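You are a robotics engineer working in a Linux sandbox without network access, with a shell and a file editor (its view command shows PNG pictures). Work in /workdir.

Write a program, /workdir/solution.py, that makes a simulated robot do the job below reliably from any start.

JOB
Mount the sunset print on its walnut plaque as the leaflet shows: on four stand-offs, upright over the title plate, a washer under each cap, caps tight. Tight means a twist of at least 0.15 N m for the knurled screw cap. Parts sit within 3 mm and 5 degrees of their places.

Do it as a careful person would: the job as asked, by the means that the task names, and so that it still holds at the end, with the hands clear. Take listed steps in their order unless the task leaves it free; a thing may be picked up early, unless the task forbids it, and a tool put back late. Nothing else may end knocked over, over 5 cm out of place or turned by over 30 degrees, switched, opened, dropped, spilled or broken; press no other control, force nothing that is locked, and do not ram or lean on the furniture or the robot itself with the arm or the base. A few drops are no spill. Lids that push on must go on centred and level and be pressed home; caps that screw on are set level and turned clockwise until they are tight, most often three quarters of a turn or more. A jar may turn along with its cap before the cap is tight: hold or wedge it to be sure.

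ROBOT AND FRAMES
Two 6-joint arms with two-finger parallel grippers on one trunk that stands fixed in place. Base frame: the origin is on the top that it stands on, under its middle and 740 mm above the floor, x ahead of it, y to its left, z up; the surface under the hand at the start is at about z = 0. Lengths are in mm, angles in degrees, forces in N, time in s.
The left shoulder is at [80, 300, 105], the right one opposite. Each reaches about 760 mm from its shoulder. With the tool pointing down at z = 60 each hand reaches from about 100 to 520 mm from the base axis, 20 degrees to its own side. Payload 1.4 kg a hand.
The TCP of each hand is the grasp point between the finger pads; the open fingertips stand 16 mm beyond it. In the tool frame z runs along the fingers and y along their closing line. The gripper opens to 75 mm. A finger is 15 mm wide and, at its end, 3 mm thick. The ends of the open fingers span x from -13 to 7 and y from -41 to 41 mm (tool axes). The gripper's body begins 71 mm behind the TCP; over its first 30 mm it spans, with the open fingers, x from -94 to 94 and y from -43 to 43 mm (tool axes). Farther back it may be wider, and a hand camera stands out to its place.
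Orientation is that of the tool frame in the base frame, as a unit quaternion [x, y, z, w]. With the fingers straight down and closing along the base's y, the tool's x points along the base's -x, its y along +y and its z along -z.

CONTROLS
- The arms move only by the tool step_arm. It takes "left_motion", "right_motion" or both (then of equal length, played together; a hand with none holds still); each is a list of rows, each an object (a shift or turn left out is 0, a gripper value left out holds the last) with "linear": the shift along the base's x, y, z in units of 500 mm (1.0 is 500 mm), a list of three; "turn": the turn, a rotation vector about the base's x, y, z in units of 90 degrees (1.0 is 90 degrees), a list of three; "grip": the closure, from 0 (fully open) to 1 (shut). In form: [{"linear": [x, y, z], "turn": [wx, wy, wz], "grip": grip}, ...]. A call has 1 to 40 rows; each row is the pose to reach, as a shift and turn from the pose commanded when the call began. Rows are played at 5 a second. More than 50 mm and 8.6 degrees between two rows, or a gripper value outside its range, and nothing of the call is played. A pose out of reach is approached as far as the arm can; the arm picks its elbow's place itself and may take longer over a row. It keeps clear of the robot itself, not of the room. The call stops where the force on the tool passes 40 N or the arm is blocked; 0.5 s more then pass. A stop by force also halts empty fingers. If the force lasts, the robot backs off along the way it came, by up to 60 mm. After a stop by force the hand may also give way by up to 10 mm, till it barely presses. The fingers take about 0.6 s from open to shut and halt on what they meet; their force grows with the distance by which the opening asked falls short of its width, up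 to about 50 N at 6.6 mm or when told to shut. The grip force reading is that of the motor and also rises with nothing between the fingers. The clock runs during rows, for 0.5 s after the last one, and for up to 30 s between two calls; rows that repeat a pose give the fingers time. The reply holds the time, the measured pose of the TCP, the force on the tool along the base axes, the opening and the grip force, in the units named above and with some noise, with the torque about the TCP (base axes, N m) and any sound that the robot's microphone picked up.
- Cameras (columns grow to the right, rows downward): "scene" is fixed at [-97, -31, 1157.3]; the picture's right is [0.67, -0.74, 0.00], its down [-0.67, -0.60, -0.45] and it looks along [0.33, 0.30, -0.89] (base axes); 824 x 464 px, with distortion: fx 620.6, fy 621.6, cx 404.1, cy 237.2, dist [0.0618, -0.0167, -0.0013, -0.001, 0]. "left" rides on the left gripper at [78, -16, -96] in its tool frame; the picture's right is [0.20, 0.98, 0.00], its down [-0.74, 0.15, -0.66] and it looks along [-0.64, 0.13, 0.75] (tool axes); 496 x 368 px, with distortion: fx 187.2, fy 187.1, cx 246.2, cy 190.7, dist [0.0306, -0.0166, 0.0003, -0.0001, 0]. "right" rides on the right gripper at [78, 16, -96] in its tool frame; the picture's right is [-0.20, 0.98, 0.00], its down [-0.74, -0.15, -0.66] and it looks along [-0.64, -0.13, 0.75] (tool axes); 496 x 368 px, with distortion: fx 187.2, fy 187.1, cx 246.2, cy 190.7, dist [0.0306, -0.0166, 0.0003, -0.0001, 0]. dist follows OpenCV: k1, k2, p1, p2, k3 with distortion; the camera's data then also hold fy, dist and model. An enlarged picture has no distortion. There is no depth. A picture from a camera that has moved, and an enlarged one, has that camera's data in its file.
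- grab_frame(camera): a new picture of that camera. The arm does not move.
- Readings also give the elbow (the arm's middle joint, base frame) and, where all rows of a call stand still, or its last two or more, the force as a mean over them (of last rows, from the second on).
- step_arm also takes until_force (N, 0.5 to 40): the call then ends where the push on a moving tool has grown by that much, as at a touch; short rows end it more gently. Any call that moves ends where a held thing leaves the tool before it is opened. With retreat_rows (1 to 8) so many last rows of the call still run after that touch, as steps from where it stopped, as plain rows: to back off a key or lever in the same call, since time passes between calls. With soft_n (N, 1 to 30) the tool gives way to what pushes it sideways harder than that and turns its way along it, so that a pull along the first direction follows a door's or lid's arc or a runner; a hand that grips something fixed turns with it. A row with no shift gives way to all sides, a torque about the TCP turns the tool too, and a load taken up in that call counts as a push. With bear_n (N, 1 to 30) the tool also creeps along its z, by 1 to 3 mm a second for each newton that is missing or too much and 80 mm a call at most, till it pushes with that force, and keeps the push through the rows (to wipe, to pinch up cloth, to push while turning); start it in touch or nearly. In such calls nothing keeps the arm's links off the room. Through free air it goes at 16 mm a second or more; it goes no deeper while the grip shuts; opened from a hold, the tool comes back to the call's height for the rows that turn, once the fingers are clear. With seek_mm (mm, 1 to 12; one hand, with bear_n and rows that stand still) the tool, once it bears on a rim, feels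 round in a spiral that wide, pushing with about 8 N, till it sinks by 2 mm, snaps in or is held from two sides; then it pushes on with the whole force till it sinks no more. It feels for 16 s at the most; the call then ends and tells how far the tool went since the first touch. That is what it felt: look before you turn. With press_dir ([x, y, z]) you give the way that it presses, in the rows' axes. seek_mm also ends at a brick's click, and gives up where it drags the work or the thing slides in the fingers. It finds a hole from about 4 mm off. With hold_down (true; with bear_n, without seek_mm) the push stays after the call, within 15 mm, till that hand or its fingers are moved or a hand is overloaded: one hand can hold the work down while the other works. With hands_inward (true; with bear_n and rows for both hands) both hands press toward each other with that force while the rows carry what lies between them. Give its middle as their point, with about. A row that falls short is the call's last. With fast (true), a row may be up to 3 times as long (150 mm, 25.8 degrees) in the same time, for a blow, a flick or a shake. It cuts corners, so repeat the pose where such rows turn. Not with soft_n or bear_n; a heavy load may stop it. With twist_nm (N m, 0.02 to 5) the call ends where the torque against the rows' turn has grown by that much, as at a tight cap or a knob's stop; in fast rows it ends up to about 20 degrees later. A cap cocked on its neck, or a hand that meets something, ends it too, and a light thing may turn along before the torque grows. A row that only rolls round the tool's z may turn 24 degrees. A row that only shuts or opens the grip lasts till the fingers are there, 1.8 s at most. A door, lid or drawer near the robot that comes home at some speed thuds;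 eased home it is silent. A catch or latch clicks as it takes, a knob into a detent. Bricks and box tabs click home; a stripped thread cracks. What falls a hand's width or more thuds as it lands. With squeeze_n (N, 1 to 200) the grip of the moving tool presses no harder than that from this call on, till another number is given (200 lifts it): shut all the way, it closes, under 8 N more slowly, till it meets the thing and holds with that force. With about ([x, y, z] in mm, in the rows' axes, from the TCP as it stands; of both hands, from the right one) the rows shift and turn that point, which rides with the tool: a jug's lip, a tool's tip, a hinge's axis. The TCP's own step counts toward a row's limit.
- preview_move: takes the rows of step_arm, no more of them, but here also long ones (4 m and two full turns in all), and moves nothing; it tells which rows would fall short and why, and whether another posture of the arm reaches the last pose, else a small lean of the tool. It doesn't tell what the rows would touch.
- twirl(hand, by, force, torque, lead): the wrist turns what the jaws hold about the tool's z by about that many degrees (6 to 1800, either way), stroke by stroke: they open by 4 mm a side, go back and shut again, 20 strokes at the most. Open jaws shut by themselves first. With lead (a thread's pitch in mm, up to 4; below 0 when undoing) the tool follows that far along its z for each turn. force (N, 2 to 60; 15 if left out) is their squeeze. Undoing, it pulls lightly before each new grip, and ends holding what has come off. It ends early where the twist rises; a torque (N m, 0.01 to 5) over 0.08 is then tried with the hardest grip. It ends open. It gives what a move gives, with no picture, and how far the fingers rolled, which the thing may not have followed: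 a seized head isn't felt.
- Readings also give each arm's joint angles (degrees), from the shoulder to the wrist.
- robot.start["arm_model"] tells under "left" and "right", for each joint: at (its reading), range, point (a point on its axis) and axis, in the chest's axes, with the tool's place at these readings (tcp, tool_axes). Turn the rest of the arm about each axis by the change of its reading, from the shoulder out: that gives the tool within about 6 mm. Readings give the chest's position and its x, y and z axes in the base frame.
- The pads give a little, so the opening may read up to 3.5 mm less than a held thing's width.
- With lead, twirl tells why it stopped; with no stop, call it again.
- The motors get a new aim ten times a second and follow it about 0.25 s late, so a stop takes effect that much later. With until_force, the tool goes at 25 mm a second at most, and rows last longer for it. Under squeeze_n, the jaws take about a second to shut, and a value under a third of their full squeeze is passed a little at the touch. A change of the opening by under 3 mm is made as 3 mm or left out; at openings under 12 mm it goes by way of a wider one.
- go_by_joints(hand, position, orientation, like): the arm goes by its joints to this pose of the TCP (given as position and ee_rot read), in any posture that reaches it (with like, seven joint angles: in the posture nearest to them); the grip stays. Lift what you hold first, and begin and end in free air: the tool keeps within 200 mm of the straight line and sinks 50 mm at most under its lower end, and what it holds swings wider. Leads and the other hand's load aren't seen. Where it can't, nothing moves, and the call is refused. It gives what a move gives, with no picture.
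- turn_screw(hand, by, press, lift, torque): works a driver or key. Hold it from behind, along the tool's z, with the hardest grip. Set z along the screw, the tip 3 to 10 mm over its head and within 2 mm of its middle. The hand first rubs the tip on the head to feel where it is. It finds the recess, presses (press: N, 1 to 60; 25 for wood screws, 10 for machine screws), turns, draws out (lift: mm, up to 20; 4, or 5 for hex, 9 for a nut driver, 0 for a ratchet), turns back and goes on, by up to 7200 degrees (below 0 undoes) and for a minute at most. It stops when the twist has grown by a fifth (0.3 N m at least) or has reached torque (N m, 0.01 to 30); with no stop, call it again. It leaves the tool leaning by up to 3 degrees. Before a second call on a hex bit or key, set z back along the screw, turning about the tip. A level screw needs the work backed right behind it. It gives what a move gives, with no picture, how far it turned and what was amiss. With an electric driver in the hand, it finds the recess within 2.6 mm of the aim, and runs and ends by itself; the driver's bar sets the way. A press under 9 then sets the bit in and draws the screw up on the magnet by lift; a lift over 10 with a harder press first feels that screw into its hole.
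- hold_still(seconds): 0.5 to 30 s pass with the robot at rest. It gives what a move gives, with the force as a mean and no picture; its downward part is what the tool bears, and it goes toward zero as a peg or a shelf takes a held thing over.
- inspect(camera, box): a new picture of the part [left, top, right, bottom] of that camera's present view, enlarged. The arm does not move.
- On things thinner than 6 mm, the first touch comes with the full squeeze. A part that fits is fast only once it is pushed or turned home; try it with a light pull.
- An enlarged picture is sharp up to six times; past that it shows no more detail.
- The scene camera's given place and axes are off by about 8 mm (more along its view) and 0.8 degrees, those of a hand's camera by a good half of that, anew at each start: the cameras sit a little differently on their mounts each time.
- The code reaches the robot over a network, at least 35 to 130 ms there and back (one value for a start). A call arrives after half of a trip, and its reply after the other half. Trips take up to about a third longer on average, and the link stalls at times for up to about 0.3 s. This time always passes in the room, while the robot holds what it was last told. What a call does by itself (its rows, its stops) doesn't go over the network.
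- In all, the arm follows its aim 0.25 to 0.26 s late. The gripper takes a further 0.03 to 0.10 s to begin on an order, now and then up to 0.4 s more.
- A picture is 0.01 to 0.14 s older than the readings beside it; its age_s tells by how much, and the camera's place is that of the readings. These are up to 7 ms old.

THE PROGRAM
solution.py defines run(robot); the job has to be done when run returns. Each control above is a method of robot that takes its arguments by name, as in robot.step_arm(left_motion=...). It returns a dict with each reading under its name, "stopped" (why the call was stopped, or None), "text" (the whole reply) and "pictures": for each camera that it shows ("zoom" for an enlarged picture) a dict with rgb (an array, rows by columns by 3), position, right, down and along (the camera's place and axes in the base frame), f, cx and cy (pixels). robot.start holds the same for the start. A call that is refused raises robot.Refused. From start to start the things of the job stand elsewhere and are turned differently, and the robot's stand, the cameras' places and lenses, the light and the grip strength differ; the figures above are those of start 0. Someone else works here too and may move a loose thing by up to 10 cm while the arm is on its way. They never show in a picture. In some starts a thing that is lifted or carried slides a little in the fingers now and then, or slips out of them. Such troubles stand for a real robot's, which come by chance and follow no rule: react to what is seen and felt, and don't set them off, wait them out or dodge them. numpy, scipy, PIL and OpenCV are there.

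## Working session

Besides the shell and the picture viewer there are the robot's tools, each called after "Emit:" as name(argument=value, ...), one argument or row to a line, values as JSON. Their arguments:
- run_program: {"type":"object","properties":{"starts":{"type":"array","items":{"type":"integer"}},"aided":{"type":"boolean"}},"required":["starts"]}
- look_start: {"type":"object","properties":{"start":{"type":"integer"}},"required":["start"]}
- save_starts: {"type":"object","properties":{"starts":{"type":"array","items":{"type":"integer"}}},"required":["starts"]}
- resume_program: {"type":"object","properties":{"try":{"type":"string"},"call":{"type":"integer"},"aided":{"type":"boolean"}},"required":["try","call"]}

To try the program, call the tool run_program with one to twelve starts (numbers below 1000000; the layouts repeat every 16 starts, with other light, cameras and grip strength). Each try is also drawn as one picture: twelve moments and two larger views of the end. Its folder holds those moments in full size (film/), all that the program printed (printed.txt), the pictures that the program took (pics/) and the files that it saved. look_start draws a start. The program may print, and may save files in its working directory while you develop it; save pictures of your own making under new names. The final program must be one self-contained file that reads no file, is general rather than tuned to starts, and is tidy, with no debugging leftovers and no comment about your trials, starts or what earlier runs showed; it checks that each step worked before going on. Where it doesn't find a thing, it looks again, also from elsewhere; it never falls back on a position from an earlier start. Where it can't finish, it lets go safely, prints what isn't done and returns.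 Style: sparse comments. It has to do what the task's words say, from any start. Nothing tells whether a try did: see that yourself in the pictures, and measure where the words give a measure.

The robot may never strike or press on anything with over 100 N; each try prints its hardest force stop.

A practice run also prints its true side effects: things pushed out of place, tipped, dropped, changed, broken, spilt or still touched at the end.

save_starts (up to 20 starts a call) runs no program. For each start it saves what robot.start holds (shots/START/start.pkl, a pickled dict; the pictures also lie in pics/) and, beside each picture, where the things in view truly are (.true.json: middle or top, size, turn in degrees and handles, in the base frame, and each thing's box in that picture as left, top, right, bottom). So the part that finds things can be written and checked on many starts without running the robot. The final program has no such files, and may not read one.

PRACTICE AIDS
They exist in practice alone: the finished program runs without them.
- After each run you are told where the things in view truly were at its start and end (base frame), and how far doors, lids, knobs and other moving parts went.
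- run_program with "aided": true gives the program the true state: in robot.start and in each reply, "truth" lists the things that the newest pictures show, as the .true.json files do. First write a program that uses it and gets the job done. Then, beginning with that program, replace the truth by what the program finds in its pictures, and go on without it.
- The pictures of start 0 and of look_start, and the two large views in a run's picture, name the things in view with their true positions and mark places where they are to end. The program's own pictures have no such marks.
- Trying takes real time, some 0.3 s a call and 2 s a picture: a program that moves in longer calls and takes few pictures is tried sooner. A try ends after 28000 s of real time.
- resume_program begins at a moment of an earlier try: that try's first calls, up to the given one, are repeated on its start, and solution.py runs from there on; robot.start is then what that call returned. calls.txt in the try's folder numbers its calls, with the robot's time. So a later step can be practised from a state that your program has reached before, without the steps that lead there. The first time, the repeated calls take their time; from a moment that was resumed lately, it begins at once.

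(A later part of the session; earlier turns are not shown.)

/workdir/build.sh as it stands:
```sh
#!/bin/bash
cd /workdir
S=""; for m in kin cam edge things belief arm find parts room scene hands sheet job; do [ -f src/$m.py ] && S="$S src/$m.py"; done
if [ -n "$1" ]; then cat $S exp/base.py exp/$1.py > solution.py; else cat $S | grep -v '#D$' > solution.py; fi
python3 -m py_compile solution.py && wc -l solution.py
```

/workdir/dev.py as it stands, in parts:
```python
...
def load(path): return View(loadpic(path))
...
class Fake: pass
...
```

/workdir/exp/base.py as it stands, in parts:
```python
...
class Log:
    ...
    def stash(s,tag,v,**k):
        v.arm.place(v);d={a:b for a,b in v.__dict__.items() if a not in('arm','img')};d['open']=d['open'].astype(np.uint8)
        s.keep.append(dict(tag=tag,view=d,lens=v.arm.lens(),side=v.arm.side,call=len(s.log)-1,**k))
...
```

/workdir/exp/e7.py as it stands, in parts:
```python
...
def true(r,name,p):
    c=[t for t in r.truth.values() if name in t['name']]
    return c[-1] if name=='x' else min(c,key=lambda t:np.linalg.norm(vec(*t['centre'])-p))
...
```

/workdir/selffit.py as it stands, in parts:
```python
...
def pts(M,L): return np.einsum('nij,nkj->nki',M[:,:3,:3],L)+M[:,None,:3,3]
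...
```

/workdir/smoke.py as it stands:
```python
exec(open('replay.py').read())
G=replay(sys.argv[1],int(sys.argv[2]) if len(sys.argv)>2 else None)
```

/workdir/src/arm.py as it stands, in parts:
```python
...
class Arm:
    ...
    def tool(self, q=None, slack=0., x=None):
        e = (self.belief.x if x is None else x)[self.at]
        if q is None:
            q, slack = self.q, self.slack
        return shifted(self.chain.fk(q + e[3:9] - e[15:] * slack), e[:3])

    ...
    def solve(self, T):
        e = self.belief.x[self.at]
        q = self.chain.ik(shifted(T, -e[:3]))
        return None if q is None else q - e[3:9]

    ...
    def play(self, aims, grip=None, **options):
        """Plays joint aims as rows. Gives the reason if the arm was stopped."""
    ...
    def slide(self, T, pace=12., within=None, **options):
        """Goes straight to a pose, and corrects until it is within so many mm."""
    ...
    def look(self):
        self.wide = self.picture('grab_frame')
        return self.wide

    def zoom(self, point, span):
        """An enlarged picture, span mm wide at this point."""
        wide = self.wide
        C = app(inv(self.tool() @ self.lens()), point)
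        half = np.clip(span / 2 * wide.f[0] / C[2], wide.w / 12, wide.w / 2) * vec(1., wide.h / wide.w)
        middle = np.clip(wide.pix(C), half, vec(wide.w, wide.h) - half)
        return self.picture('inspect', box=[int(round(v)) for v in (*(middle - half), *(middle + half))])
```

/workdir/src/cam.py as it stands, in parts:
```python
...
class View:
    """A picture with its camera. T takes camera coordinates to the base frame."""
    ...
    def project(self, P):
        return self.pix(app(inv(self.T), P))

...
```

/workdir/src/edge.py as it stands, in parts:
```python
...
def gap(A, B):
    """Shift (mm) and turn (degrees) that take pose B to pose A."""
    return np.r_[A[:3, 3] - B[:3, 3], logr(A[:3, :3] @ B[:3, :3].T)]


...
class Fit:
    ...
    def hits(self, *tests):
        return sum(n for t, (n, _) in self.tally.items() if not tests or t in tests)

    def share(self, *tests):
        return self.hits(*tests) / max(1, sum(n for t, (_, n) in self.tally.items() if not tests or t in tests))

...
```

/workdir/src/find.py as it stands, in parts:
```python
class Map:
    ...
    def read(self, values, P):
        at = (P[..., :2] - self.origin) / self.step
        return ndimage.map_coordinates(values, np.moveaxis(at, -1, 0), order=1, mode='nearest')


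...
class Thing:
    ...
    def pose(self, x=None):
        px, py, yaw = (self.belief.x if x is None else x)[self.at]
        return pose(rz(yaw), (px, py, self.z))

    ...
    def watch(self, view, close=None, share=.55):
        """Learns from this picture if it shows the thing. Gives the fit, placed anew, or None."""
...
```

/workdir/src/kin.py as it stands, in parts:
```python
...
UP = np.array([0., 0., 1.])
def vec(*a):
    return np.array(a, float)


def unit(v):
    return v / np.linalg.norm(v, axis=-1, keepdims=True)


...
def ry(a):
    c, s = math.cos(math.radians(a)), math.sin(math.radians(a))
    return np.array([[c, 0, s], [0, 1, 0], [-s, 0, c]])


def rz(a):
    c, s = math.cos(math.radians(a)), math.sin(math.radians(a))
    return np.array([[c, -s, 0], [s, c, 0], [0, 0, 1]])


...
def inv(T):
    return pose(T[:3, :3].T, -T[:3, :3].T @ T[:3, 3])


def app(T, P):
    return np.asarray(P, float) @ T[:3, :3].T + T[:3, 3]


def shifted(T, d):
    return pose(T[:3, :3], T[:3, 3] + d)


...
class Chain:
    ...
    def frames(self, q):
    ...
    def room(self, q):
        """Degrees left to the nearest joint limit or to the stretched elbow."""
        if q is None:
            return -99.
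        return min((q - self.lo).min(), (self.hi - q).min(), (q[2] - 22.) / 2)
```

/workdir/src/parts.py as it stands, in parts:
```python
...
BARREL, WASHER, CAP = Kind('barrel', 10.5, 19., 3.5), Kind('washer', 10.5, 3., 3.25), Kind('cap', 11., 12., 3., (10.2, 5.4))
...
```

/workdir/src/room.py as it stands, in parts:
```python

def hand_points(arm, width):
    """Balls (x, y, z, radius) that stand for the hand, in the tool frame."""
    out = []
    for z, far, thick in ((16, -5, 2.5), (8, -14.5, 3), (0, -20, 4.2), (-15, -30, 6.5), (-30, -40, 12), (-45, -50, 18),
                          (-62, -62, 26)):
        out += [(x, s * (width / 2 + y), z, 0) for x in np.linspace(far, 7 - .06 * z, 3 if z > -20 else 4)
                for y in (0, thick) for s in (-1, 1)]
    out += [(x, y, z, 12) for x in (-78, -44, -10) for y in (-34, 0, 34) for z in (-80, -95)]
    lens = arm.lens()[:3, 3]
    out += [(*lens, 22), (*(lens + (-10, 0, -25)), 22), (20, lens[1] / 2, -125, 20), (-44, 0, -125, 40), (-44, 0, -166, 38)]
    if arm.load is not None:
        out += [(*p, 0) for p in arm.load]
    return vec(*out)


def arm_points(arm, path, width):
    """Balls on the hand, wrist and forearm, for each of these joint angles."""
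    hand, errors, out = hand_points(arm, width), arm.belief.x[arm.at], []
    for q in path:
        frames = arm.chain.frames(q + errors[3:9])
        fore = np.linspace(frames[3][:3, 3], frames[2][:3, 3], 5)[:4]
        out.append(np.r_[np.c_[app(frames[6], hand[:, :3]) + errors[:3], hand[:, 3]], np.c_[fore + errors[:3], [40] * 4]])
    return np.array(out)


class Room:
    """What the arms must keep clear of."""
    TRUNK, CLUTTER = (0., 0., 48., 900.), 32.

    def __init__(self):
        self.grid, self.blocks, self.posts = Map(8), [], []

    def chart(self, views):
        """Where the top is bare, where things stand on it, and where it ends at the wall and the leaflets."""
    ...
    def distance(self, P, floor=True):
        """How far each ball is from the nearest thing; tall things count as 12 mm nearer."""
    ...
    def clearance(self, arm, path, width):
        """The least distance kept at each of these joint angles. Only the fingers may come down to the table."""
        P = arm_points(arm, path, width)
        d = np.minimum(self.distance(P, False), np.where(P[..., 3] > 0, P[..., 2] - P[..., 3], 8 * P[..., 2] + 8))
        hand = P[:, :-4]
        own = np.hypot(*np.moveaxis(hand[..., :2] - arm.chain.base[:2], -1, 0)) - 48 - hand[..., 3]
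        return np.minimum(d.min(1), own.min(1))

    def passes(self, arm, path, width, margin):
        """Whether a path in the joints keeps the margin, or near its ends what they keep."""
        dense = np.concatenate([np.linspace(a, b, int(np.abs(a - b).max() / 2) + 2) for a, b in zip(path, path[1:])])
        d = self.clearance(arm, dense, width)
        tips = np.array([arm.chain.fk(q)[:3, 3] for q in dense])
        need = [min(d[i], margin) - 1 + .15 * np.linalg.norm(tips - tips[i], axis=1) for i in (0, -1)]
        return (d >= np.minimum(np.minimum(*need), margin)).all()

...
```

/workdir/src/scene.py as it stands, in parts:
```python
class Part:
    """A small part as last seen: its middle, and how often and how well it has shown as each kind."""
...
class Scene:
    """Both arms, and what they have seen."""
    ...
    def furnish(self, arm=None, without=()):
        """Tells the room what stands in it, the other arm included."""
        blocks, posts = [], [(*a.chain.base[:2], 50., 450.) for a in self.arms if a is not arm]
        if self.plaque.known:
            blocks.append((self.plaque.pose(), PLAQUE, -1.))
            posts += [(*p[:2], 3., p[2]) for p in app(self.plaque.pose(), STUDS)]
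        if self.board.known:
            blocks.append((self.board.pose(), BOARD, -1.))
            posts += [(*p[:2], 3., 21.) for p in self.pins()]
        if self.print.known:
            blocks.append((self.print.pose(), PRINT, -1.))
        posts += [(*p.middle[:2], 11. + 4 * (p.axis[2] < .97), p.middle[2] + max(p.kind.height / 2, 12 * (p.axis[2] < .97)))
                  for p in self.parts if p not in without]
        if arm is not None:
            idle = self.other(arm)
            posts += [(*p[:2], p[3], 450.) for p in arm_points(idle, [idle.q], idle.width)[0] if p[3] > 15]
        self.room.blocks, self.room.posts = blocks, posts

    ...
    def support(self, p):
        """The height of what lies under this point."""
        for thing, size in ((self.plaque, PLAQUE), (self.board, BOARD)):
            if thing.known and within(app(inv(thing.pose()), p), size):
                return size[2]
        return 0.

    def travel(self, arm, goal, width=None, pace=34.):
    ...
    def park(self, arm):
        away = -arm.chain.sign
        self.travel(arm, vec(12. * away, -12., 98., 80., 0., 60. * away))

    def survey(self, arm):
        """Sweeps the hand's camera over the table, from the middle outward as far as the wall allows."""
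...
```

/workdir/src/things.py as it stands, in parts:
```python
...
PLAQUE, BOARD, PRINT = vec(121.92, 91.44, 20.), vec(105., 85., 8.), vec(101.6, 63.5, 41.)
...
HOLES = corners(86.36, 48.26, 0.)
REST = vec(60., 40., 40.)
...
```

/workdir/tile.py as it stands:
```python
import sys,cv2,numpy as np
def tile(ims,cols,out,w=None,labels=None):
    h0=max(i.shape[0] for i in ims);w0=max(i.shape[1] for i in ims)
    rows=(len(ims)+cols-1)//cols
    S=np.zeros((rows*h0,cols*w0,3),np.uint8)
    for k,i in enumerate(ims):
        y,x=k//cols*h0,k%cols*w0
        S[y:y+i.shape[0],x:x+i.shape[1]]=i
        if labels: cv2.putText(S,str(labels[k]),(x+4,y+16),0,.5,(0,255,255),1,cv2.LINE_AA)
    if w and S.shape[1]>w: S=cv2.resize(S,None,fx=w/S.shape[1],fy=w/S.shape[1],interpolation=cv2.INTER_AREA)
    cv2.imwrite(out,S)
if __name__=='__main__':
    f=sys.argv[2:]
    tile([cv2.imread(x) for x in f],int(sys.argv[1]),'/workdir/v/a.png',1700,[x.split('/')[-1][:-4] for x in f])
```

View /workdir/v/a.png

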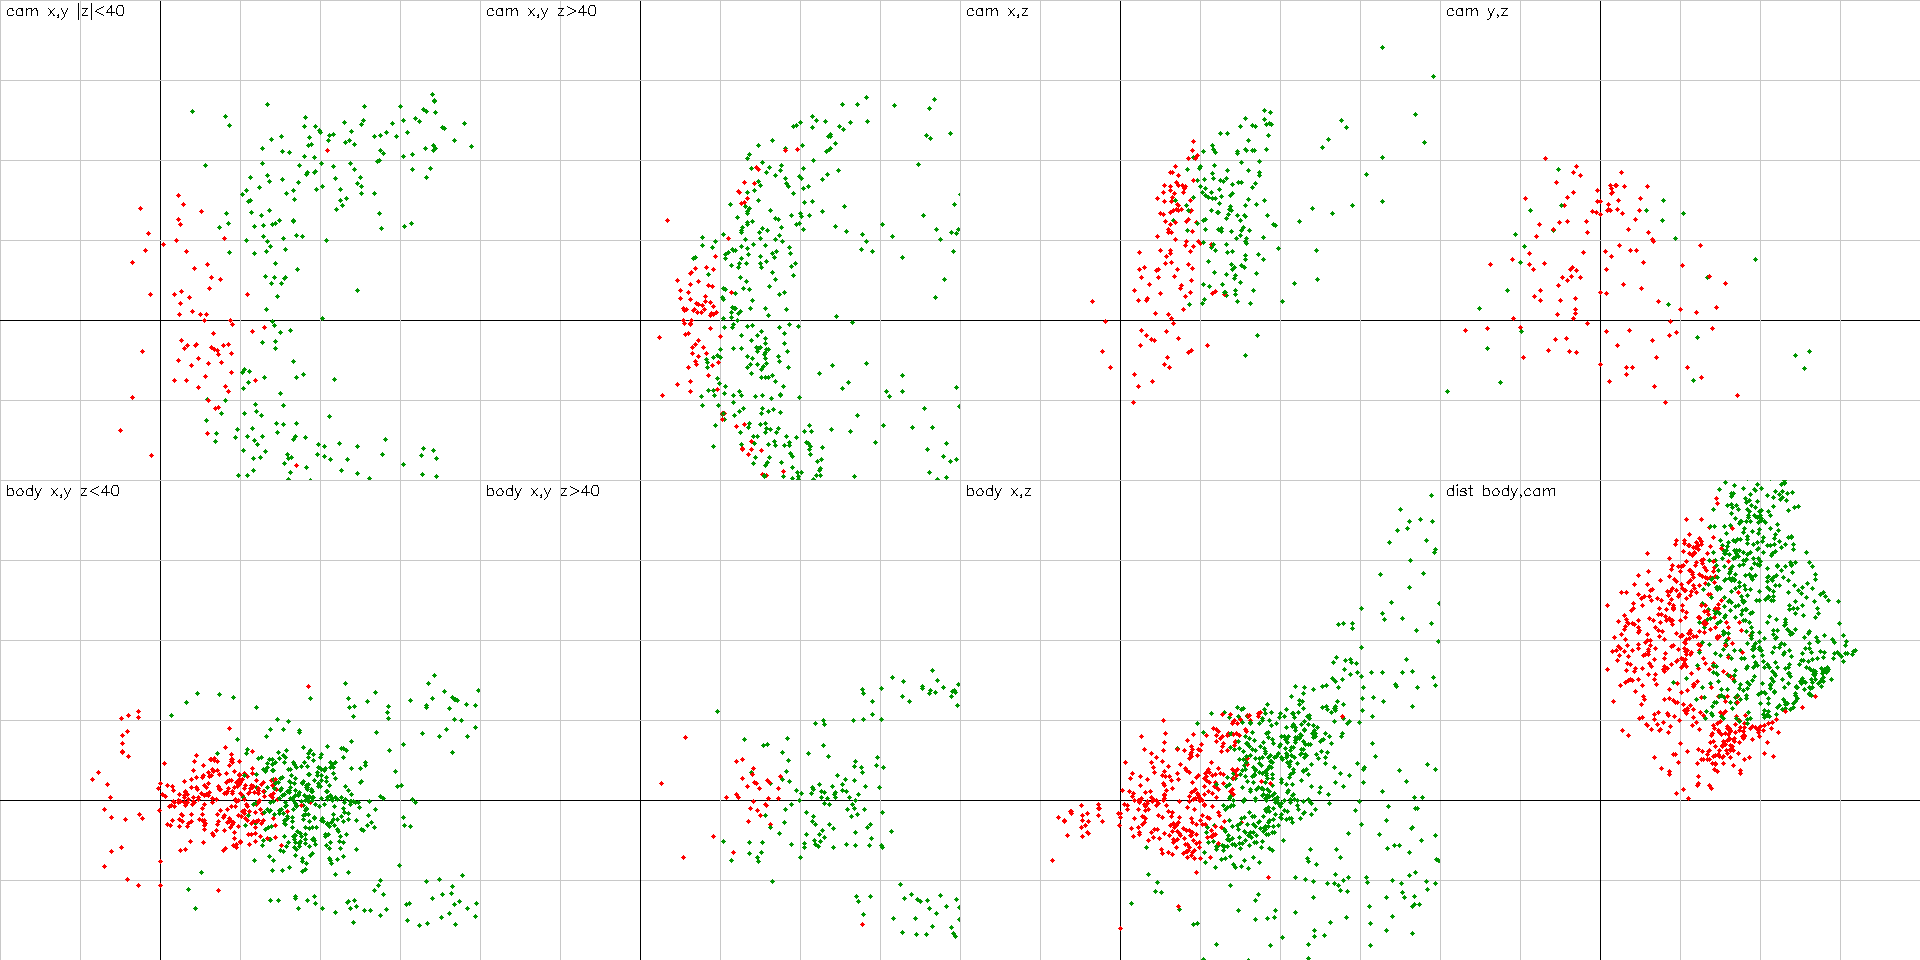

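```bash
cd /workdir; cat > t2.py <<'E'
exec(open('selffit.py').read().split('def score')[0])
P1=pickle.load(open('runs/017_start0/prev.pkl','rb'))
X=np.r_[X,['body' in p[4] for p in P1]];F=np.r_[F,[ch['left'].frames(p[3]) for p in P1]];W=np.r_[0*sg+75,[40]*len(P1)];sg=np.r_[sg,[-1]*len(P1)];hor=np.abs(F[:,6,2,2])<.6
M=np.linalg.inv(F[:,1])@F[:,6];M0=np.linalg.inv(F[:,0])@F[:,6]
def fing(w): return [(x,s*(w/2+y),z) for z,far,t in((16,-5,2.5),(-15,-30,6.5),(-45,-50,18),(-62,-62,26)) for x in np.linspace(far,7-.06*z,4) for y in(t,) for s in(-1,1)]
FI=np.array([fing(w) for w in W])
def score(p,parts=False):
    cx,cz,cr,R,Hy,Ru,br,by,Rb,fr=p
    cam=np.stack([np.c_[0*sg+cx,16*sg,0*sg+cz]],1)
    body=np.array([(x,y,z) for x in (-78,-44,-10) for y in(-by,0,by) for z in(-80,-95)])
    L=np.concatenate([cam,np.broadcast_to(body,(len(sg),)+body.shape),FI],1);rad=np.r_[cr,np.zeros(len(body))+br,np.zeros(FI.shape[1])+fr]
    A=pts(M,L);B=pts(M0,L)
    a,b=np.hypot(A[...,0],A[...,2])-R,np.abs(A[...,1])-Hy
    d1=np.hypot(np.maximum(a,0),np.maximum(b,0))+np.minimum(np.maximum(a,b),0)
    d2=np.sqrt(A[...,0]**2+A[...,1]**2+np.minimum(A[...,2],0)**2)-Ru
    d3=np.sqrt(B[...,0]**2+B[...,1]**2+np.maximum(B[...,2]+30,0)**2)-Rb
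    return (np.minimum(np.minimum(d1,d2),d3)-rad).min(1)
def loss(p,m): 
    d=score(p)[m];return np.minimum(np.logaddexp(0,np.where(X[m],d,-d)/2),5).sum()+((p-p0)**2).sum()/100
p0=vec(82,-100,12,42,40,38,12,34,45,0)
r=minimize(loss,p0,args=(X|True,),method='Powell',options=dict(maxfev=900));p=r.x;d=score(p);print(p,r.fun)
for m in(~hor&(W>50),hor,W<50):
    print('wrong',((d<0)!=X)[m].sum(),'X with d>0',np.sort(d[m&X])[-8:],'ok with d<0',np.sort(d[m&~X])[:8])
print([(a[:3],round(x,1)) for a,x,c in zip(P1,d[W<50],X[W<50]) if a[0]==85 and not c])
E
python3 t2.py
```

```text
vertical 1038 0.45664739884393063 horizontal 516 0.21511627906976744
[  73.78 -118.01   17.23   37.01   35.55   46.8    19.09   28.78   43.96    0.74] 174.7320901577671
wrong 42 X with d>0 [ 4.84  5.2   9.09  9.79 14.96 18.94 19.8  26.68] ok with d<0 [-4.09 -3.3  -2.89 -2.88 -2.64 -2.6  -2.54 -2.54]
wrong 13 X with d>0 [ 1.72  2.87  5.57 13.12 14.   17.43 31.4  43.15] ok with d<0 [-6.05 -2.12 -1.06  2.13  3.11  4.33  4.89  7.34]
wrong 6 X with d>0 [-5.   -4.78 -2.81 -2.3  -0.51  1.06  2.73  7.25] ok with d<0 [-6.43 -4.98 -1.27  0.01  0.95  2.04  2.31  2.57]
[((85, 30, 0), np.float64(-5.0)), ((85, 30, -30), np.float64(4.6)), ((85, 60, -30), np.float64(4.8))]
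```

```bash
cd /workdir; python3 - <<'E'
s=open('src/room.py').read()
a=s.index('def hand_points');b=s.index('class Room')
s=s[:a]+'''def hand_points(arm, width):
    """Balls (x, y, z, radius) that stand for the camera, the wrist and the hand, in the tool frame."""
    side = 16. * arm.chain.sign
    out = [(76, side, -114, 18), (80, side, -100, 16), (40, side / 2, -122, 9), (-44, 0, -125, 35), (-44, 0, -166, 36)]
    out += [(x, y, z, 16) for x in (-76, -44, -12) for y in (-29, 0, 29) for z in (-82, -93)]
    for z, far, thick in ((16, -5, 2.5), (8, -14.5, 3), (0, -20, 4.2), (-15, -30, 6.5), (-30, -40, 12), (-45, -50, 18),
                          (-62, -62, 26)):
        out += [(x, s * (width / 2 + y), z, 0) for x in np.linspace(far, 7 - .06 * z, 3 if z > -20 else 4)
                for y in (0, thick) for s in (-1, 1)]
    if arm.load is not None:
        out += [(*p, 0) for p in arm.load]
    return vec(*out)


def arm_points(arm, path, width):
    """For each of these joint angles: balls on the hand and forearm, and how far the hand is from its own arm."""
    hand, errors = hand_points(arm, width), arm.belief.x[arm.at]
    F = np.array([arm.chain.frames(q + errors[3:9]) for q in path])
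    P = hand[:, :3] @ F[:, 6, :3, :3].transpose(0, 2, 1) + F[:, 6, None, :3, 3]
    base, shoulder, elbow, wrist = np.moveaxis(F[:, :4, None, :3, 3], 1, 0)

    def off(P, a, b):
        s = np.clip(((P - a) * (b - a)).sum(-1) / ((b - a) ** 2).sum(-1), 0, 1)
        return np.linalg.norm(P - a - s[..., None] * (b - a), axis=-1)

    own = np.minimum(off(P, shoulder, elbow) - 47, off(P, base - 105 * UP, base - 30 * UP) - 45) - hand[:, 3]
    own = np.minimum(own.min(1), off(P[:, :2], wrist, elbow + 60 * F[:, 2, None, :3, 2]).min(1) - 52)
    fore = wrist + (elbow - wrist) * np.linspace(0, .75, 4)[:, None]
    P = np.concatenate([P, fore], 1) + errors[:3]
    return np.dstack([P, np.broadcast_to(np.r_[hand[:, 3], 44, 38, 38, 38], P.shape[:2])]), own


'''+s[b:]
a=s.index('        P = arm_points(arm, path, width)');b=s.index('    def passes')
s=s[:a]+'''        P, own = arm_points(arm, path, width)
        d = np.minimum(self.distance(P, False), np.where(P[..., 3] > 0, P[..., 2] - P[..., 3], 8 * P[..., 2] + 8))
        return np.minimum(d.min(1), own)

'''+s[b:]
open('src/room.py','w').write(s)
s=open('src/scene.py').read()
s=s.replace("arm_points(idle, [idle.q], idle.width)[0] if p[3] > 15]","arm_points(idle, [idle.q], idle.width)[0][0] if p[3] > 16]")
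open('src/scene.py','w').write(s)
E
cat > world.py <<'E'
# offline scene from the truth of a layout
class W: pass
def truth_of(s):
    T={}
    for f in glob.glob(f'shots/{s}/pics/*.true.json')+glob.glob(f'shots/{s}/*.true.json'):
        d=json.load(open(f))
        for t in (d if isinstance(d,list) else d.get('things',d)): T[(t['name'],tuple(t['centre']))]=t
    for f in glob.glob(f'runs/01[012]_start{s}/keep.pkl'):
        for t in pickle.load(open(f,'rb'))[1]:
            if not any(n==t['name'] and np.linalg.norm(np.subtract(c,t['centre']))<110*('cap' not in n and 'barrel' not in n and 'washer' not in n)+15 for n,c in T): T[(t['name'],tuple(t['centre']))]=t
    return list(T.values())
def world(s):
    r=Fake();r.start=pickle.load(open(f'shots/{s}/start.pkl','rb'));S=Scene(r);T=truth_of(s)
    S.belief.x[S.left.at[:9]]=0;S.belief.x[S.right.at[:9]]=0
    for th,n in((S.plaque,'walnut plaque'),(S.board,'hardware board'),(S.print,'sunset metal print')):
        for t in T:
            if t['name']==n: S.belief.x[th.at]=(*t['centre'][:2],t['yaw']);th.known=True
    for t in T:
        for k in(BARREL,WASHER,CAP):
            if k.name in t['name'] and t['size'][0]<25:
                p=Part(vec(*t['centre']));p.votes[k]=1.;p.tilt=t['tilt'];S.parts.append(p)
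    R=S.room;R.wall=S.print.pose()[1,3]+275;R.open=R.open*0+99
    Ls=[t for t in T if t['name']=='leaflet'];ys=R.grid.xy[0,:,1];fr=0*ys+720
    for t in Ls: fr[np.abs(ys-t['centre'][1])<226]=t['centre'][0]-100
    R.front=lambda at:np.interp(at,ys,fr);S.leaf=[t['centre'][:2] for t in Ls]
    for a in S.arms: a.q=a.aim=vec(-12.*a.chain.sign,-12.,98.,80.,0.,-60.*a.chain.sign)
    return S
E
cat > t2.py <<'E'
exec(open('dev.py').read());exec(open('world.py').read())
def grip(edge,off,ang,flip):
    E=pose(rz(90*edge));half=PRINT[1-edge%2] if edge%2 else PRINT[0]
    half=PRINT[edge%2]
    z=rz(ang)@vec(1,0,0);y=UP*flip
    return E@pose(np.c_[np.cross(y,z),y,z],vec(-half+17,off,-.5)-16*z)
def tilted(P,edge,phi,far):
    E=pose(rz(90*edge))@pose(p=(far,0,0));return P@E@pose(ry(phi))@inv(E)
for s in range(16):
    S=world(s);S.parts=[p for p in S.parts if p.kind is not BARREL];A=S.print.pose();B=S.plaque.pose()@pose(p=(0,8.7,45));S.print.known=False;res=[]
    for arm in S.arms:
        S.furnish(arm);S.room.blocks.append((A,REST,-1.))
        def least(P,edge,G,far):
            for phi in (3,6,10,14,18,24,30):
                T=tilted(P,edge,phi,far)@G
                if far in REST: T0=pose(T[:3,:3],(P@G)[:3,3]);Ts=[T,T0,T0@pose(p=(0,0,-30))]
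                else: Ts=[shifted(T,UP*25),T,shifted(T,-UP*4)@pose(p=(0,0,-25))]
                qs=[arm.solve(T) for T in Ts]
                if min(map(arm.chain.room,qs))>3 and S.room.clearance(arm,qs,20).min()>3: return phi
            return 99
        for edge in range(4):
            for off in((-40,0,40) if edge%2 else (0,)):
                for ang in(-45,-30,-15,0,15,30,45):
                    for flip in(1,-1):
                        G=grip(edge,off,ang,flip);a=least(A,edge,G,REST[edge%2]);b=least(B,edge,G,(86.36,48.26)[edge%2])
                        res.append((max(a,b),a,b,arm.side[0],edge,off,ang,int(flip*arm.chain.sign)))
    key=lambda r:r[0]+abs(r[6])/15+abs(r[5])/30
    print(s,S.leaf,'up',sorted([r for r in res if r[7]>0],key=key)[0][1:7],'dn',sorted([r for r in res if r[7]<0],key=key)[0][1:7],'pick',[min(r[1] for r in res if r[4]==e) for e in range(4)],'place',[min(r[2] for r in res if r[4]==e) for e in range(4)],flush=True)
E
time python3 t2.py
```

```text
0 [] up (6, 6, 'l', 1, 40, 0) dn (30, 24, 'l', 2, 0, -15) pick [99, 6, 18, 99] place [99, 3, 6, 99]
1 [[637.0, -480.0], [651.0, 565.0]] up (14, 30, 'l', 1, 0, 0) dn (30, 30, 'l', 2, 0, -45) pick [99, 6, 14, 99] place [30, 30, 30, 99]
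2 [] up (18, 24, 'l', 0, 0, 45) dn (99, 99, 'l', 0, 0, 0) pick [18, 99, 30, 99] place [6, 6, 6, 99]
3 [[587.0, -330.0]] up (99, 99, 'l', 0, 0, 0) dn (99, 99, 'l', 0, 0, 0) pick [99, 6, 24, 99] place [10, 10, 99, 99]
4 [[621.0, -24.0]] up (14, 14, 'r', 2, 0, 0) dn (99, 99, 'l', 0, 0, 0) pick [99, 99, 14, 99] place [10, 24, 6, 14]
5 [] up (99, 24, 'l', 0, 0, 0) dn (6, 6, 'l', 1, 0, -30) pick [99, 6, 24, 99] place [24, 6, 99, 24]
6 [[587.0, -330.0]] up (6, 6, 'l', 1, 0, 15) dn (24, 10, 'l', 2, 0, -15) pick [99, 6, 18, 99] place [99, 6, 6, 99]
7 [] up (30, 24, 'l', 1, 40, 0) dn (99, 99, 'l', 0, 0, 0) pick [14, 10, 30, 99] place [99, 10, 10, 3]
8 [[637.0, -480.0], [641.0, 439.0]] up (6, 14, 'l', 1, 40, 15) dn (99, 99, 'l', 0, 0, 0) pick [99, 6, 24, 10] place [99, 3, 6, 99]
9 [[637.0, -480.0], [630.0, 405.0]] up (99, 99, 'l', 0, 0, 0) dn (99, 99, 'l', 0, 0, 0) pick [99, 6, 18, 99] place [30, 99, 99, 30]
10 [[637.0, -480.0], [650.0, 442.0]] up (10, 6, 'l', 1, 40, -15) dn (10, 30, 'l', 1, 0, 0) pick [99, 6, 30, 99] place [99, 3, 3, 99]
11 [[637.0, -480.0], [657.0, 411.0]] up (99, 99, 'l', 0, 0, 0) dn (99, 99, 'l', 0, 0, 0) pick [99, 6, 24, 14] place [3, 99, 99, 3]
12 [[637.0, -480.0], [656.0, 476.0]] up (6, 6, 'l', 1, 40, 0) dn (24, 10, 'l', 2, 0, -30) pick [99, 6, 24, 99] place [99, 3, 6, 99]
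13 [[624.0, 69.0]] up (24, 6, 'r', 2, 0, -15) dn (6, 30, 'l', 1, 40, -30) pick [99, 6, 24, 99] place [10, 6, 6, 99]
14 [[587.0, -330.0], [609.0, 468.0]] up (99, 99, 'l', 0, 0, 0) dn (99, 99, 'l', 0, 0, 0) pick [99, 6, 18, 99] place [99, 99, 6, 6]
15 [[611.0, 54.0]] up (99, 10, 'l', 0, 0, 0) dn (99, 99, 'l', 0, 0, 0) pick [99, 99, 99, 99] place [10, 6, 6, 99]
real	0m12.248s
user	0m11.567s
sys	0m0.385s
```

```bash
cd /workdir; cat > t2.py <<'E'
exec(open('dev.py').read());exec(open('world.py').read())
def grip(edge,off,ang,flip):
    E=pose(rz(90*edge));half=PRINT[edge%2]
    z=rz(ang)@vec(1,0,0);y=UP*flip
    return E@pose(np.c_[np.cross(y,z),y,z],vec(-half+17,off,-.5)-16*z)
def tilted(P,edge,phi,far):
    E=pose(rz(90*edge))@pose(p=(far,0,0));return P@E@pose(ry(phi))@inv(E)
for s in range(16):
    S=world(s);S.parts=[p for p in S.parts if p.kind is not BARREL];A=S.print.pose();B=S.plaque.pose()@pose(p=(0,8.7,46));S.print.known=False;res=[]
    for arm in S.arms:
        S.furnish(arm);S.room.blocks.append((A,REST,-1.))
        def least(P,edge,G,far):
            for phi in (3,6,10,14,18,24,30,38):
                T=tilted(P,edge,phi,far)@G
                if far in REST: T0=pose(T[:3,:3],(P@G)[:3,3]);Ts=[T,T0,T0@pose(p=(0,0,-25))]
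                else: T0=pose(T[:3,:3],(P@G)[:3,3]+UP*6);Ts=[shifted(T,UP*15),T,T0,T0@pose(p=(0,0,-22))]
                qs=[arm.solve(T) for T in Ts]
                if min(map(arm.chain.room,qs))>2 and S.room.clearance(arm,qs,16).min()>2: return phi
            return 99
        for edge in range(4):
            for off in((-55,-28,0,28,55) if edge%2 else (-20,0,20)):
                for ang in range(-60,61,15):
                    for flip in(1,-1):
                        G=grip(edge,off,ang,flip);a=least(A,edge,G,REST[edge%2]);b=least(B,edge,G,(86.36,48.26)[edge%2])
                        res.append((max(a*.6,b),a,b,arm.side[0],edge,off,ang,int(flip*-arm.chain.sign)))
    key=lambda r:r[0]+abs(r[6])/15+abs(r[5])/30
    print(s,'best',min(res,key=key)[1:],*[f"|{'up' if f>0 else 'dn'} pick {[min(r[1] for r in res if r[4]==e and r[7]==f) for e in range(4)]} place {[min(r[2] for r in res if r[4]==e and r[7]==f) for e in range(4)]}" for f in(1,-1)],flush=True)
E
time python3 t2.py
```

```text
0 best (6, 6, 'l', 1, 28, 0, -1) |up pick [99, 6, 10, 99] place [99, 3, 10, 99] |dn pick [99, 6, 38, 99] place [24, 6, 99, 99]
1 best (18, 14, 'l', 2, 20, -60, 1) |up pick [99, 14, 14, 10] place [99, 99, 14, 99] |dn pick [99, 6, 18, 99] place [14, 24, 99, 99]
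2 best (30, 10, 'l', 0, 0, 30, -1) |up pick [24, 99, 24, 99] place [99, 6, 10, 99] |dn pick [10, 10, 99, 99] place [6, 6, 10, 14]
3 best (6, 3, 'l', 1, 0, 30, -1) |up pick [99, 99, 18, 6] place [99, 10, 18, 99] |dn pick [99, 6, 18, 99] place [6, 3, 99, 99]
4 best (10, 10, 'r', 2, -20, 0, -1) |up pick [99, 99, 99, 99] place [99, 24, 30, 99] |dn pick [99, 99, 10, 99] place [10, 99, 6, 10]
5 best (6, 6, 'l', 1, 0, -30, 1) |up pick [99, 6, 14, 99] place [3, 6, 99, 24] |dn pick [10, 6, 99, 99] place [18, 3, 99, 14]
6 best (6, 3, 'l', 1, 55, 15, -1) |up pick [99, 6, 18, 99] place [99, 99, 10, 24] |dn pick [10, 6, 99, 99] place [99, 3, 99, 38]
7 best (30, 18, 'l', 1, 55, 0, -1) |up pick [99, 6, 24, 99] place [99, 99, 10, 3] |dn pick [10, 10, 99, 99] place [99, 6, 14, 3]
8 best (6, 6, 'l', 1, 55, 15, -1) |up pick [99, 99, 14, 6] place [99, 3, 10, 99] |dn pick [99, 6, 14, 99] place [30, 6, 6, 99]
9 best (99, 38, 'l', 0, 0, -30, 1) |up pick [99, 10, 14, 18] place [10, 99, 99, 99] |dn pick [99, 6, 24, 99] place [3, 99, 14, 38]
10 best (6, 3, 'l', 1, -28, -30, 1) |up pick [99, 6, 24, 99] place [99, 3, 3, 99] |dn pick [10, 6, 99, 99] place [14, 6, 3, 99]
11 best (99, 3, 'l', 3, 28, 0, 1) |up pick [99, 99, 18, 14] place [10, 99, 99, 3] |dn pick [99, 6, 24, 99] place [3, 99, 38, 3]
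12 best (6, 6, 'l', 1, 55, 0, -1) |up pick [99, 6, 14, 99] place [99, 3, 6, 99] |dn pick [38, 6, 99, 99] place [30, 6, 6, 99]
13 best (18, 10, 'r', 2, 0, 0, -1) |up pick [99, 6, 18, 99] place [99, 6, 10, 99] |dn pick [38, 6, 18, 99] place [24, 6, 6, 24]
14 best (24, 6, 'l', 2, 0, -15, 1) |up pick [99, 6, 18, 99] place [99, 99, 3, 3] |dn pick [99, 6, 24, 99] place [99, 24, 6, 99]
15 best (6, 38, 'l', 1, 55, -30, 1) |up pick [38, 6, 38, 99] place [99, 6, 10, 99] |dn pick [99, 99, 99, 99] place [24, 10, 3, 38]
real	0m36.451s
user	0m35.015s
sys	0m0.246s
```

```bash
cd /workdir
cat > src/sheet.py <<'E'


DEPTH, GAP, TILTS = 17., 22., (3., 6., 10., 14., 18., 24., 30.)
SHEET = vec(*((x, y, -.5) for x in np.linspace(-1, 1, 7) * PRINT[0] for y in np.linspace(-1, 1, 5) * PRINT[1]))


class Pinch:
    """A way to hold the print by its faces. T is the tool's pose in the print's frame."""

    def __init__(self, arm, edge, offset, angle, flip):
        E, z, y = pose(rz(90 * edge)), rz(angle) @ vec(1, 0, 0), UP * flip
        tip = vec(DEPTH - PRINT[edge % 2], offset, -.5)
        self.arm, self.T, self.spot = arm, E @ pose(np.c_[np.cross(y, z), y, z], tip - 16 * z), app(E, tip - 8 * z)
        self.cost = (angle / 50) ** 2 + (offset / 70) ** 2 + 1.5 * (flip != arm.chain.sign)
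        self.name = arm.side[0], edge, offset, angle, flip * arm.chain.sign  #D


def pinches(arms):
    return [Pinch(arm, edge, offset, angle, flip) for arm in arms for edge in range(4)
            for offset in ((-55, -28, 0, 28, 55) if edge % 2 else (-20, 0, 20))
            for angle in range(-60, 61, 15) for flip in (1, -1)]


def hinge(P, support, size, spot):
    """The support's edge about which the print tips when lifted at this spot, as a pose with x away from the spot."""
    middle = app(inv(support), P[:3, 3])[:2]
    way = middle - app(inv(support) @ P, spot)[:2]
    reach = (np.sign(way) * size[:2] - middle) / (way + 1e-9)
    k = int(np.where(reach > 0, reach, np.inf).argmin())
    if abs(middle + way * reach[k])[1 - k] > size[1 - k] - 8:
        return None
    return support @ pose(rz(90 * k + 180 * (way[k] < 0))) @ pose(p=(size[k], 0, P[2, 3] - support[2, 3] - 1))


def tipped(P, H, tilt):
    return H @ pose(ry(tilt)) @ inv(H) @ P


def stations(P, H, tilt, T, spot):
    """Tool poses: holding the tipped print, round the edge of the flat one, and drawn back from that."""
    held = tipped(P, H, tilt) @ T
    flat = shifted(held, app(P, spot) - app(tipped(P, H, tilt), spot))
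    return held, flat, shifted(flat, -27 * unit(flat[:3, 2] * [1, 1, 0]))
E
cat > exp/e11.py <<'E'
def least(S,pinch,P,support,size):
    H=hinge(P,support,size,pinch.spot);arm=pinch.arm
    for tilt in TILTS if H is not None else ():
        Ts=stations(P,H,tilt,pinch.T,pinch.spot)
        qs=[arm.solve(T) for T in (*Ts,shifted(Ts[0],UP*25),shifted(Ts[2],UP*25))]
        if min(map(arm.chain.room,qs))>2.5 and S.room.clearance(arm,qs,GAP).min()>2.5: return tilt
    return 99
def main(r):
    S=Scene(r);L,R=S.left,S.right
    S.survey(L);S.park(L);S.survey(R);S.park(R)
    S.parts=[p for p in S.parts if max(p.votes.values())>.45]
    A=S.print.pose();rest=shifted(A,-41*UP);seat=lambda z:S.plaque.pose()@pose(p=(0,8.7,z));opts=[]
    for arm in S.arms:
        S.print.known=False;S.furnish(arm);S.room.blocks.append((rest,REST,-1.));S.print.known=True
        for p in pinches([arm]):
            a=least(S,p,A,rest,REST)
            if a<99: b=least(S,p,seat(47),seat(0),HOLES[2]);opts.append((p.cost+(a/16)**2+(b/12)**2,a,b,p))
    c,a,b,p=min(opts,key=lambda o:o[0]);arm=p.arm;print('plan',c,a,b,p.name)
    def poses():
        P=S.print.pose();return stations(P,hinge(P,shifted(P,-41*UP),REST,p.spot),a,p.T,p.spot)
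    def shots(tag,P):
        v=arm.look();r.stash(tag,v,P=P,plaque=S.plaque.pose(),tool=arm.tool())
        r.stash(tag+'z',arm.zoom(app(P,p.spot*[-.3,-.3,1]),260),P=P,plaque=S.plaque.pose(),tool=arm.tool());return v
    S.travel(arm,arm.solve(shifted(poses()[2],UP*50)),GAP)
    before=S.print.pose();v=shots('above',before);f=S.print.watch(v);print('watch',f and (f.share(),f.hits(),gap(f.T,before)))
    print(arm.slide(poses()[2],within=1.5),gap(arm.tool(),poses()[2]));shots('front',S.print.pose())
    print(arm.slide(poses()[1],within=1.5),gap(arm.tool(),poses()[1]),arm.force);shots('in',S.print.pose())
    print(arm.slide(poses()[0],within=1.5),gap(arm.tool(),poses()[0]),arm.force)
    arm.play([arm.aim]*7,grip=0.,squeeze_n=200);print(r.log[-1]['out'][arm.side+'_width'],r.log[-1]['out'][arm.side+'_grip_force'],gap(arm.tool(),poses()[0]),arm.force)
    shots('shut',arm.tool()@inv(p.T))
    print(arm.slide(shifted(arm.tool(),UP*45)));shots('up',arm.tool()@inv(p.T))
    S.print.known=False;arm.load=app(inv(p.T),SHEET)
    T=stations(seat(47),hinge(seat(47),seat(0),HOLES[2],p.spot),b,p.T,p.spot)[0]
    S.travel(arm,arm.solve(shifted(T,UP*35)));arm.load=None;shots('hover',arm.tool()@inv(p.T))
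    arm.slide(shifted(T,UP*10),within=1.5);shots('near',arm.tool()@inv(p.T))
    v=View(r.start['pictures']['scene']);c=v.project(S.plaque.pose()[:3,3]+UP*40)
    r.inspect(camera='scene',box=[int(x) for x in (c[0]-110,max(c[1]-62,0),c[0]+110,c[1]+62)])
    arm.slide(shifted(T,UP*40));arm.load=app(inv(p.T),SHEET)
E
./build.sh e11; python3 smoke.py runs/017_start0 | tail
```

```text
1401 solution.py
plan 1.2450694444444446 10.0 10.0 ('l', 1, 28, 0, 1.0)
-- call 23: step_arm instead of preview_move
```

Emit:
run_program(
  starts=[0,13,14],
)

```text
start 0: the program ran to its end; ended at 81 s after 58 calls; force stops 0; side effects: so print is still touched; picture: runs/019_start0/film.png
truly, at the start (base frame, mm): walnut plaque middle [299.0, 420.0, 25.0], turned -91.0 degrees; sunset metal print middle [376.0, 707.0, 41.0], turned -85.0 degrees; stand-off barrel middle [337.0, 209.0, 18.0], turned 7.0 degrees; nylon washer middle [266.0, 227.0, 19.0], turned -169.0 degrees; stand-off barrel middle [471.0, 286.0, 10.0], turned 172.0 degrees; nylon washer middle [277.0, 176.0, 19.0], turned -169.0 degrees; stand-off barrel middle [153.0, 254.0, 10.0], turned -2.0 degrees; nylon washer middle [287.0, 125.0, 19.0], turned -169.0 degrees; stand-off barrel middle [400.0, 12.0, 10.0], turned 48.0 degrees; nylon washer middle [297.0, 74.0, 19.0], turned -169.0 degrees; knurled screw cap middle [164.0, 497.0, 6.0], turned 69.0 degrees; knurled screw cap middle [444.0, 546.0, 6.0], turned -31.0 degrees; knurled screw cap middle [158.0, 77.0, 6.0], turned -35.0 degrees; knurled screw cap middle [490.0, 138.0, 6.0], turned 176.0 degrees; hardware board middle [338.0, 162.0, 10.0], turned -79.0 degrees; window frame middle [463.0, -160.0, 14.0], turned -92.0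 degrees
truly, at the end (base frame, mm): walnut plaque middle [299.0, 420.0, 25.0], turned -91.0 degrees; sunset metal print middle [308.0, 418.0, 91.0], turned -90.0 degrees; stand-off barrel middle [337.0, 209.0, 18.0], turned 7.0 degrees; nylon washer middle [266.0, 227.0, 19.0], turned -169.0 degrees; stand-off barrel middle [471.0, 286.0, 10.0], turned 172.0 degrees; nylon washer middle [277.0, 176.0, 19.0], turned -169.0 degrees; stand-off barrel middle [153.0, 254.0, 10.0], turned -2.0 degrees; nylon washer middle [287.0, 125.0, 19.0], turned -169.0 degrees; stand-off barrel middle [400.0, 12.0, 10.0], turned 48.0 degrees; nylon washer middle [297.0, 74.0, 19.0], turned -169.0 degrees; knurled screw cap middle [164.0, 497.0, 6.0], turned 69.0 degrees; knurled screw cap middle [444.0, 546.0, 6.0], turned -31.0 degrees; knurled screw cap middle [158.0, 77.0, 6.0], turned -35.0 degrees; knurled screw cap middle [490.0, 138.0, 6.0], turned 176.0 degrees; register board middle [298.0, -430.0, 15.0], turned -90.0 degrees; small photo panel middle [283.0, -622.0, 18.0], turned -88.0 degrees
plan 1.2450694444444446 10.0 10.0 ('l', 1, 28, 0, 1.0)
watch (np.float64(0.9247311827956989), np.int64(86), array([0.1 , 0.72, 0.14, 0.1 , 0.01, 0.02]))
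None [ 0.05 -0.93 -2.29 -0.99  0.39  0.17]
None [-1.05  0.56 -0.16 -0.19 -0.02  0.01] [-1.3 -4.3  1.3]
None [-1.15 -0.43 -6.33 -0.46  0.19  0.1 ] [ 0.6  3.6 -1.6]
0.6 50.0 [ 0.37  0.59  2.07  0.77 -0.08  0.07] [ 0.2  2.6 -0.8]
None

start 13: the program ran to its end; ended at 96 s after 76 calls; force stops 0; side effects: so print is still touched; picture: runs/019_start13/film.png
truly, at the start (base frame, mm): walnut plaque middle [319.0, 104.0, 25.0], turned -87.0 degrees; sunset metal print middle [340.0, 356.0, 41.0], turned -97.0 degrees; stand-off barrel middle [493.0, 18.0, 10.0], turned -90.0 degrees; nylon washer middle [265.0, -112.0, 19.0], turned -180.0 degrees; stand-off barrel middle [452.0, 90.0, 10.0], turned -118.0 degrees; nylon washer middle [265.0, -164.0, 19.0], turned -180.0 degrees; stand-off barrel middle [455.0, -68.0, 10.0], turned 161.0 degrees; nylon washer middle [265.0, -216.0, 19.0], turned -180.0 degrees; stand-off barrel middle [80.0, -120.0, 10.0], turned -173.0 degrees; nylon washer middle [265.0, -268.0, 19.0], turned -180.0 degrees; knurled screw cap middle [366.0, -203.0, 14.0], turned 12.0 degrees; knurled screw cap middle [156.0, 130.0, 6.0], turned 43.0 degrees; knurled screw cap middle [460.0, -135.0, 6.0], turned -139.0 degrees; knurled screw cap middle [323.0, -326.0, 6.0], turned 83.0 degrees; hardware board middle [323.0, -190.0, 10.0], turned -90.0 degrees; window frame middle [463.0, -510.0, 14.0], turned -92.0 degrees
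truly, at the end (base frame, mm): walnut plaque middle [330.0, 124.0, 25.0], turned -86.0 degrees; sunset metal print middle [328.0, 109.0, 96.0], turned -87.0 degrees; stand-off barrel middle [493.0, 18.0, 10.0], turned -90.0 degrees; nylon washer middle [265.0, -112.0, 19.0], turned -180.0 degrees; stand-off barrel middle [452.0, 90.0, 10.0], turned -118.0 degrees; nylon washer middle [265.0, -164.0, 19.0], turned -180.0 degrees; stand-off barrel middle [455.0, -68.0, 10.0], turned 161.0 degrees; nylon washer middle [265.0, -216.0, 19.0], turned -180.0 degrees; stand-off barrel middle [80.0, -120.0, 10.0], turned -173.0 degrees; nylon washer middle [265.0, -268.0, 19.0], turned -180.0 degrees; knurled screw cap middle [366.0, -203.0, 14.0], turned 12.0 degrees; knurled screw cap middle [156.0, 130.0, 6.0], turned 43.0 degrees; knurled screw cap middle [323.0, -326.0, 6.0], turned 83.0 degrees; print rest middle [340.0, 356.0, 20.0], turned -100.0 degrees; hardware board middle [323.0, -190.0, 10.0], turned -90.0 degrees; leaflet middle [624.0, 69.0, 133.0], turned -92.0 degrees
plan 2.6267361111111116 18.0 14.0 ('r', 2, 0, 0, 1.0)
watch (np.float64(0.9319727891156463), np.int64(137), array([-0.04,  0.45,  0.35,  0.03,  0.  ,  0.  ]))
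None [-0.52 -0.46 -1.53 -0.33  0.26  0.05]
None [-1.1  -1.79 -2.79 -0.5   0.28  0.23] [-4.4 -7.2  2.9]
None [ -0.    -0.79 -12.13  -1.13   0.39  -0.06] [ 0.3  0.  -2. ]
0.4 54.4 [ 0.63  2.23  1.6   0.84 -0.57  0.25] [ 0.2  0.1 -2.1]
None

start 14: the program crashed; ended at 80 s after 51 calls; force stops 0; side effects: so print is still touched; picture: runs/019_start14/film.png
truly, at the start (base frame, mm): walnut plaque middle [303.0, 537.0, 25.0], turned -172.0 degrees; sunset metal print middle [280.0, 812.0, 41.0], turned -73.0 degrees; stand-off barrel middle [410.0, 381.0, 10.0], turned 150.0 degrees; nylon washer middle [206.0, 336.0, 19.0], turned 179.0 degrees; stand-off barrel middle [248.0, 233.0, 18.0], turned 158.0 degrees; nylon washer middle [205.0, 284.0, 19.0], turned 179.0 degrees; stand-off barrel middle [413.0, 251.0, 10.0], turned 117.0 degrees; nylon washer middle [204.0, 232.0, 19.0], turned 179.0 degrees; stand-off barrel middle [72.0, 103.0, 10.0], turned -164.0 degrees; nylon washer middle [203.0, 180.0, 19.0], turned 179.0 degrees; knurled screw cap middle [413.0, 169.0, 6.0], turned -74.0 degrees; knurled screw cap middle [305.0, 93.0, 6.0], turned 105.0 degrees; knurled screw cap middle [343.0, 387.0, 6.0], turned 87.0 degrees; knurled screw cap middle [136.0, 253.0, 6.0], turned -92.0 degrees; hardware board middle [262.0, 257.0, 10.0], turned -91.0 degrees; leaflet middle [587.0, -330.0, 133.0], turned -90.0 degrees
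truly, at the end (base frame, mm): walnut plaque middle [303.0, 537.0, 25.0], turned -172.0 degrees; sunset metal print middle [274.0, 818.0, 86.0], turned -73.0 degrees; stand-off barrel middle [410.0, 381.0, 10.0], turned 150.0 degrees; nylon washer middle [206.0, 336.0, 19.0], turned 179.0 degrees; stand-off barrel middle [248.0, 233.0, 18.0], turned 158.0 degrees; nylon washer middle [205.0, 284.0, 19.0], turned 179.0 degrees; stand-off barrel middle [413.0, 251.0, 10.0], turned 117.0 degrees; nylon washer middle [204.0, 232.0, 19.0], turned 179.0 degrees; stand-off barrel middle [72.0, 103.0, 10.0], turned -164.0 degrees; nylon washer middle [203.0, 180.0, 19.0], turned 179.0 degrees; knurled screw cap middle [413.0, 169.0, 6.0], turned -74.0 degrees; knurled screw cap middle [305.0, 93.0, 6.0], turned 105.0 degrees; knurled screw cap middle [343.0, 387.0, 6.0], turned 87.0 degrees; knurled screw cap middle [136.0, 253.0, 6.0], turned -92.0 degrees; print rest middle [280.0, 811.0, 20.0], turned -76.0 degrees; register board middle [248.0, -330.0, 15.0], turned -90.0 degrees
plan 3.7011111111111115 24.0 14.0 ('l', 2, 0, -15, 1.0)
watch (np.float64(0.9776119402985075), np.int64(131), array([ 2.27,  0.18,  0.49,  0.04, -0.03, -0.13]))
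None [-0.96 -0.24 -2.06 -0.39  0.34 -0.01]
None [-0.07 -0.85 -2.08 -0.36  0.35 -0.09] [-1.3 -2.6  0.5]
None [ 0.2  -1.45 -6.25 -0.93  0.74 -0.14] [-0.3  0.7 -3.1]
0.4 51.3 [ 0.18  0.6  -0.26  0.27  0.05  0.22] [ 0.7  0.1 -1.4]
None
Traceback (most recent call last):
  File "solution.py", line 1362, in run
    try: main(r)
         ~~~~^^^
  File "solution.py", line 1397, in main
    S.travel(arm,arm.solve(shifted(T,UP*35)));arm.load=None;shots('hover',arm.tool()@inv(p.T))
    ~~~~~~~~^^^^^^^^^^^^^^^^^^^^^^^^^^^^^^^^^
  File "solution.py", line 1210, in travel
    raise Setback('no clear path')
<run_path>.Setback: no clear path
```

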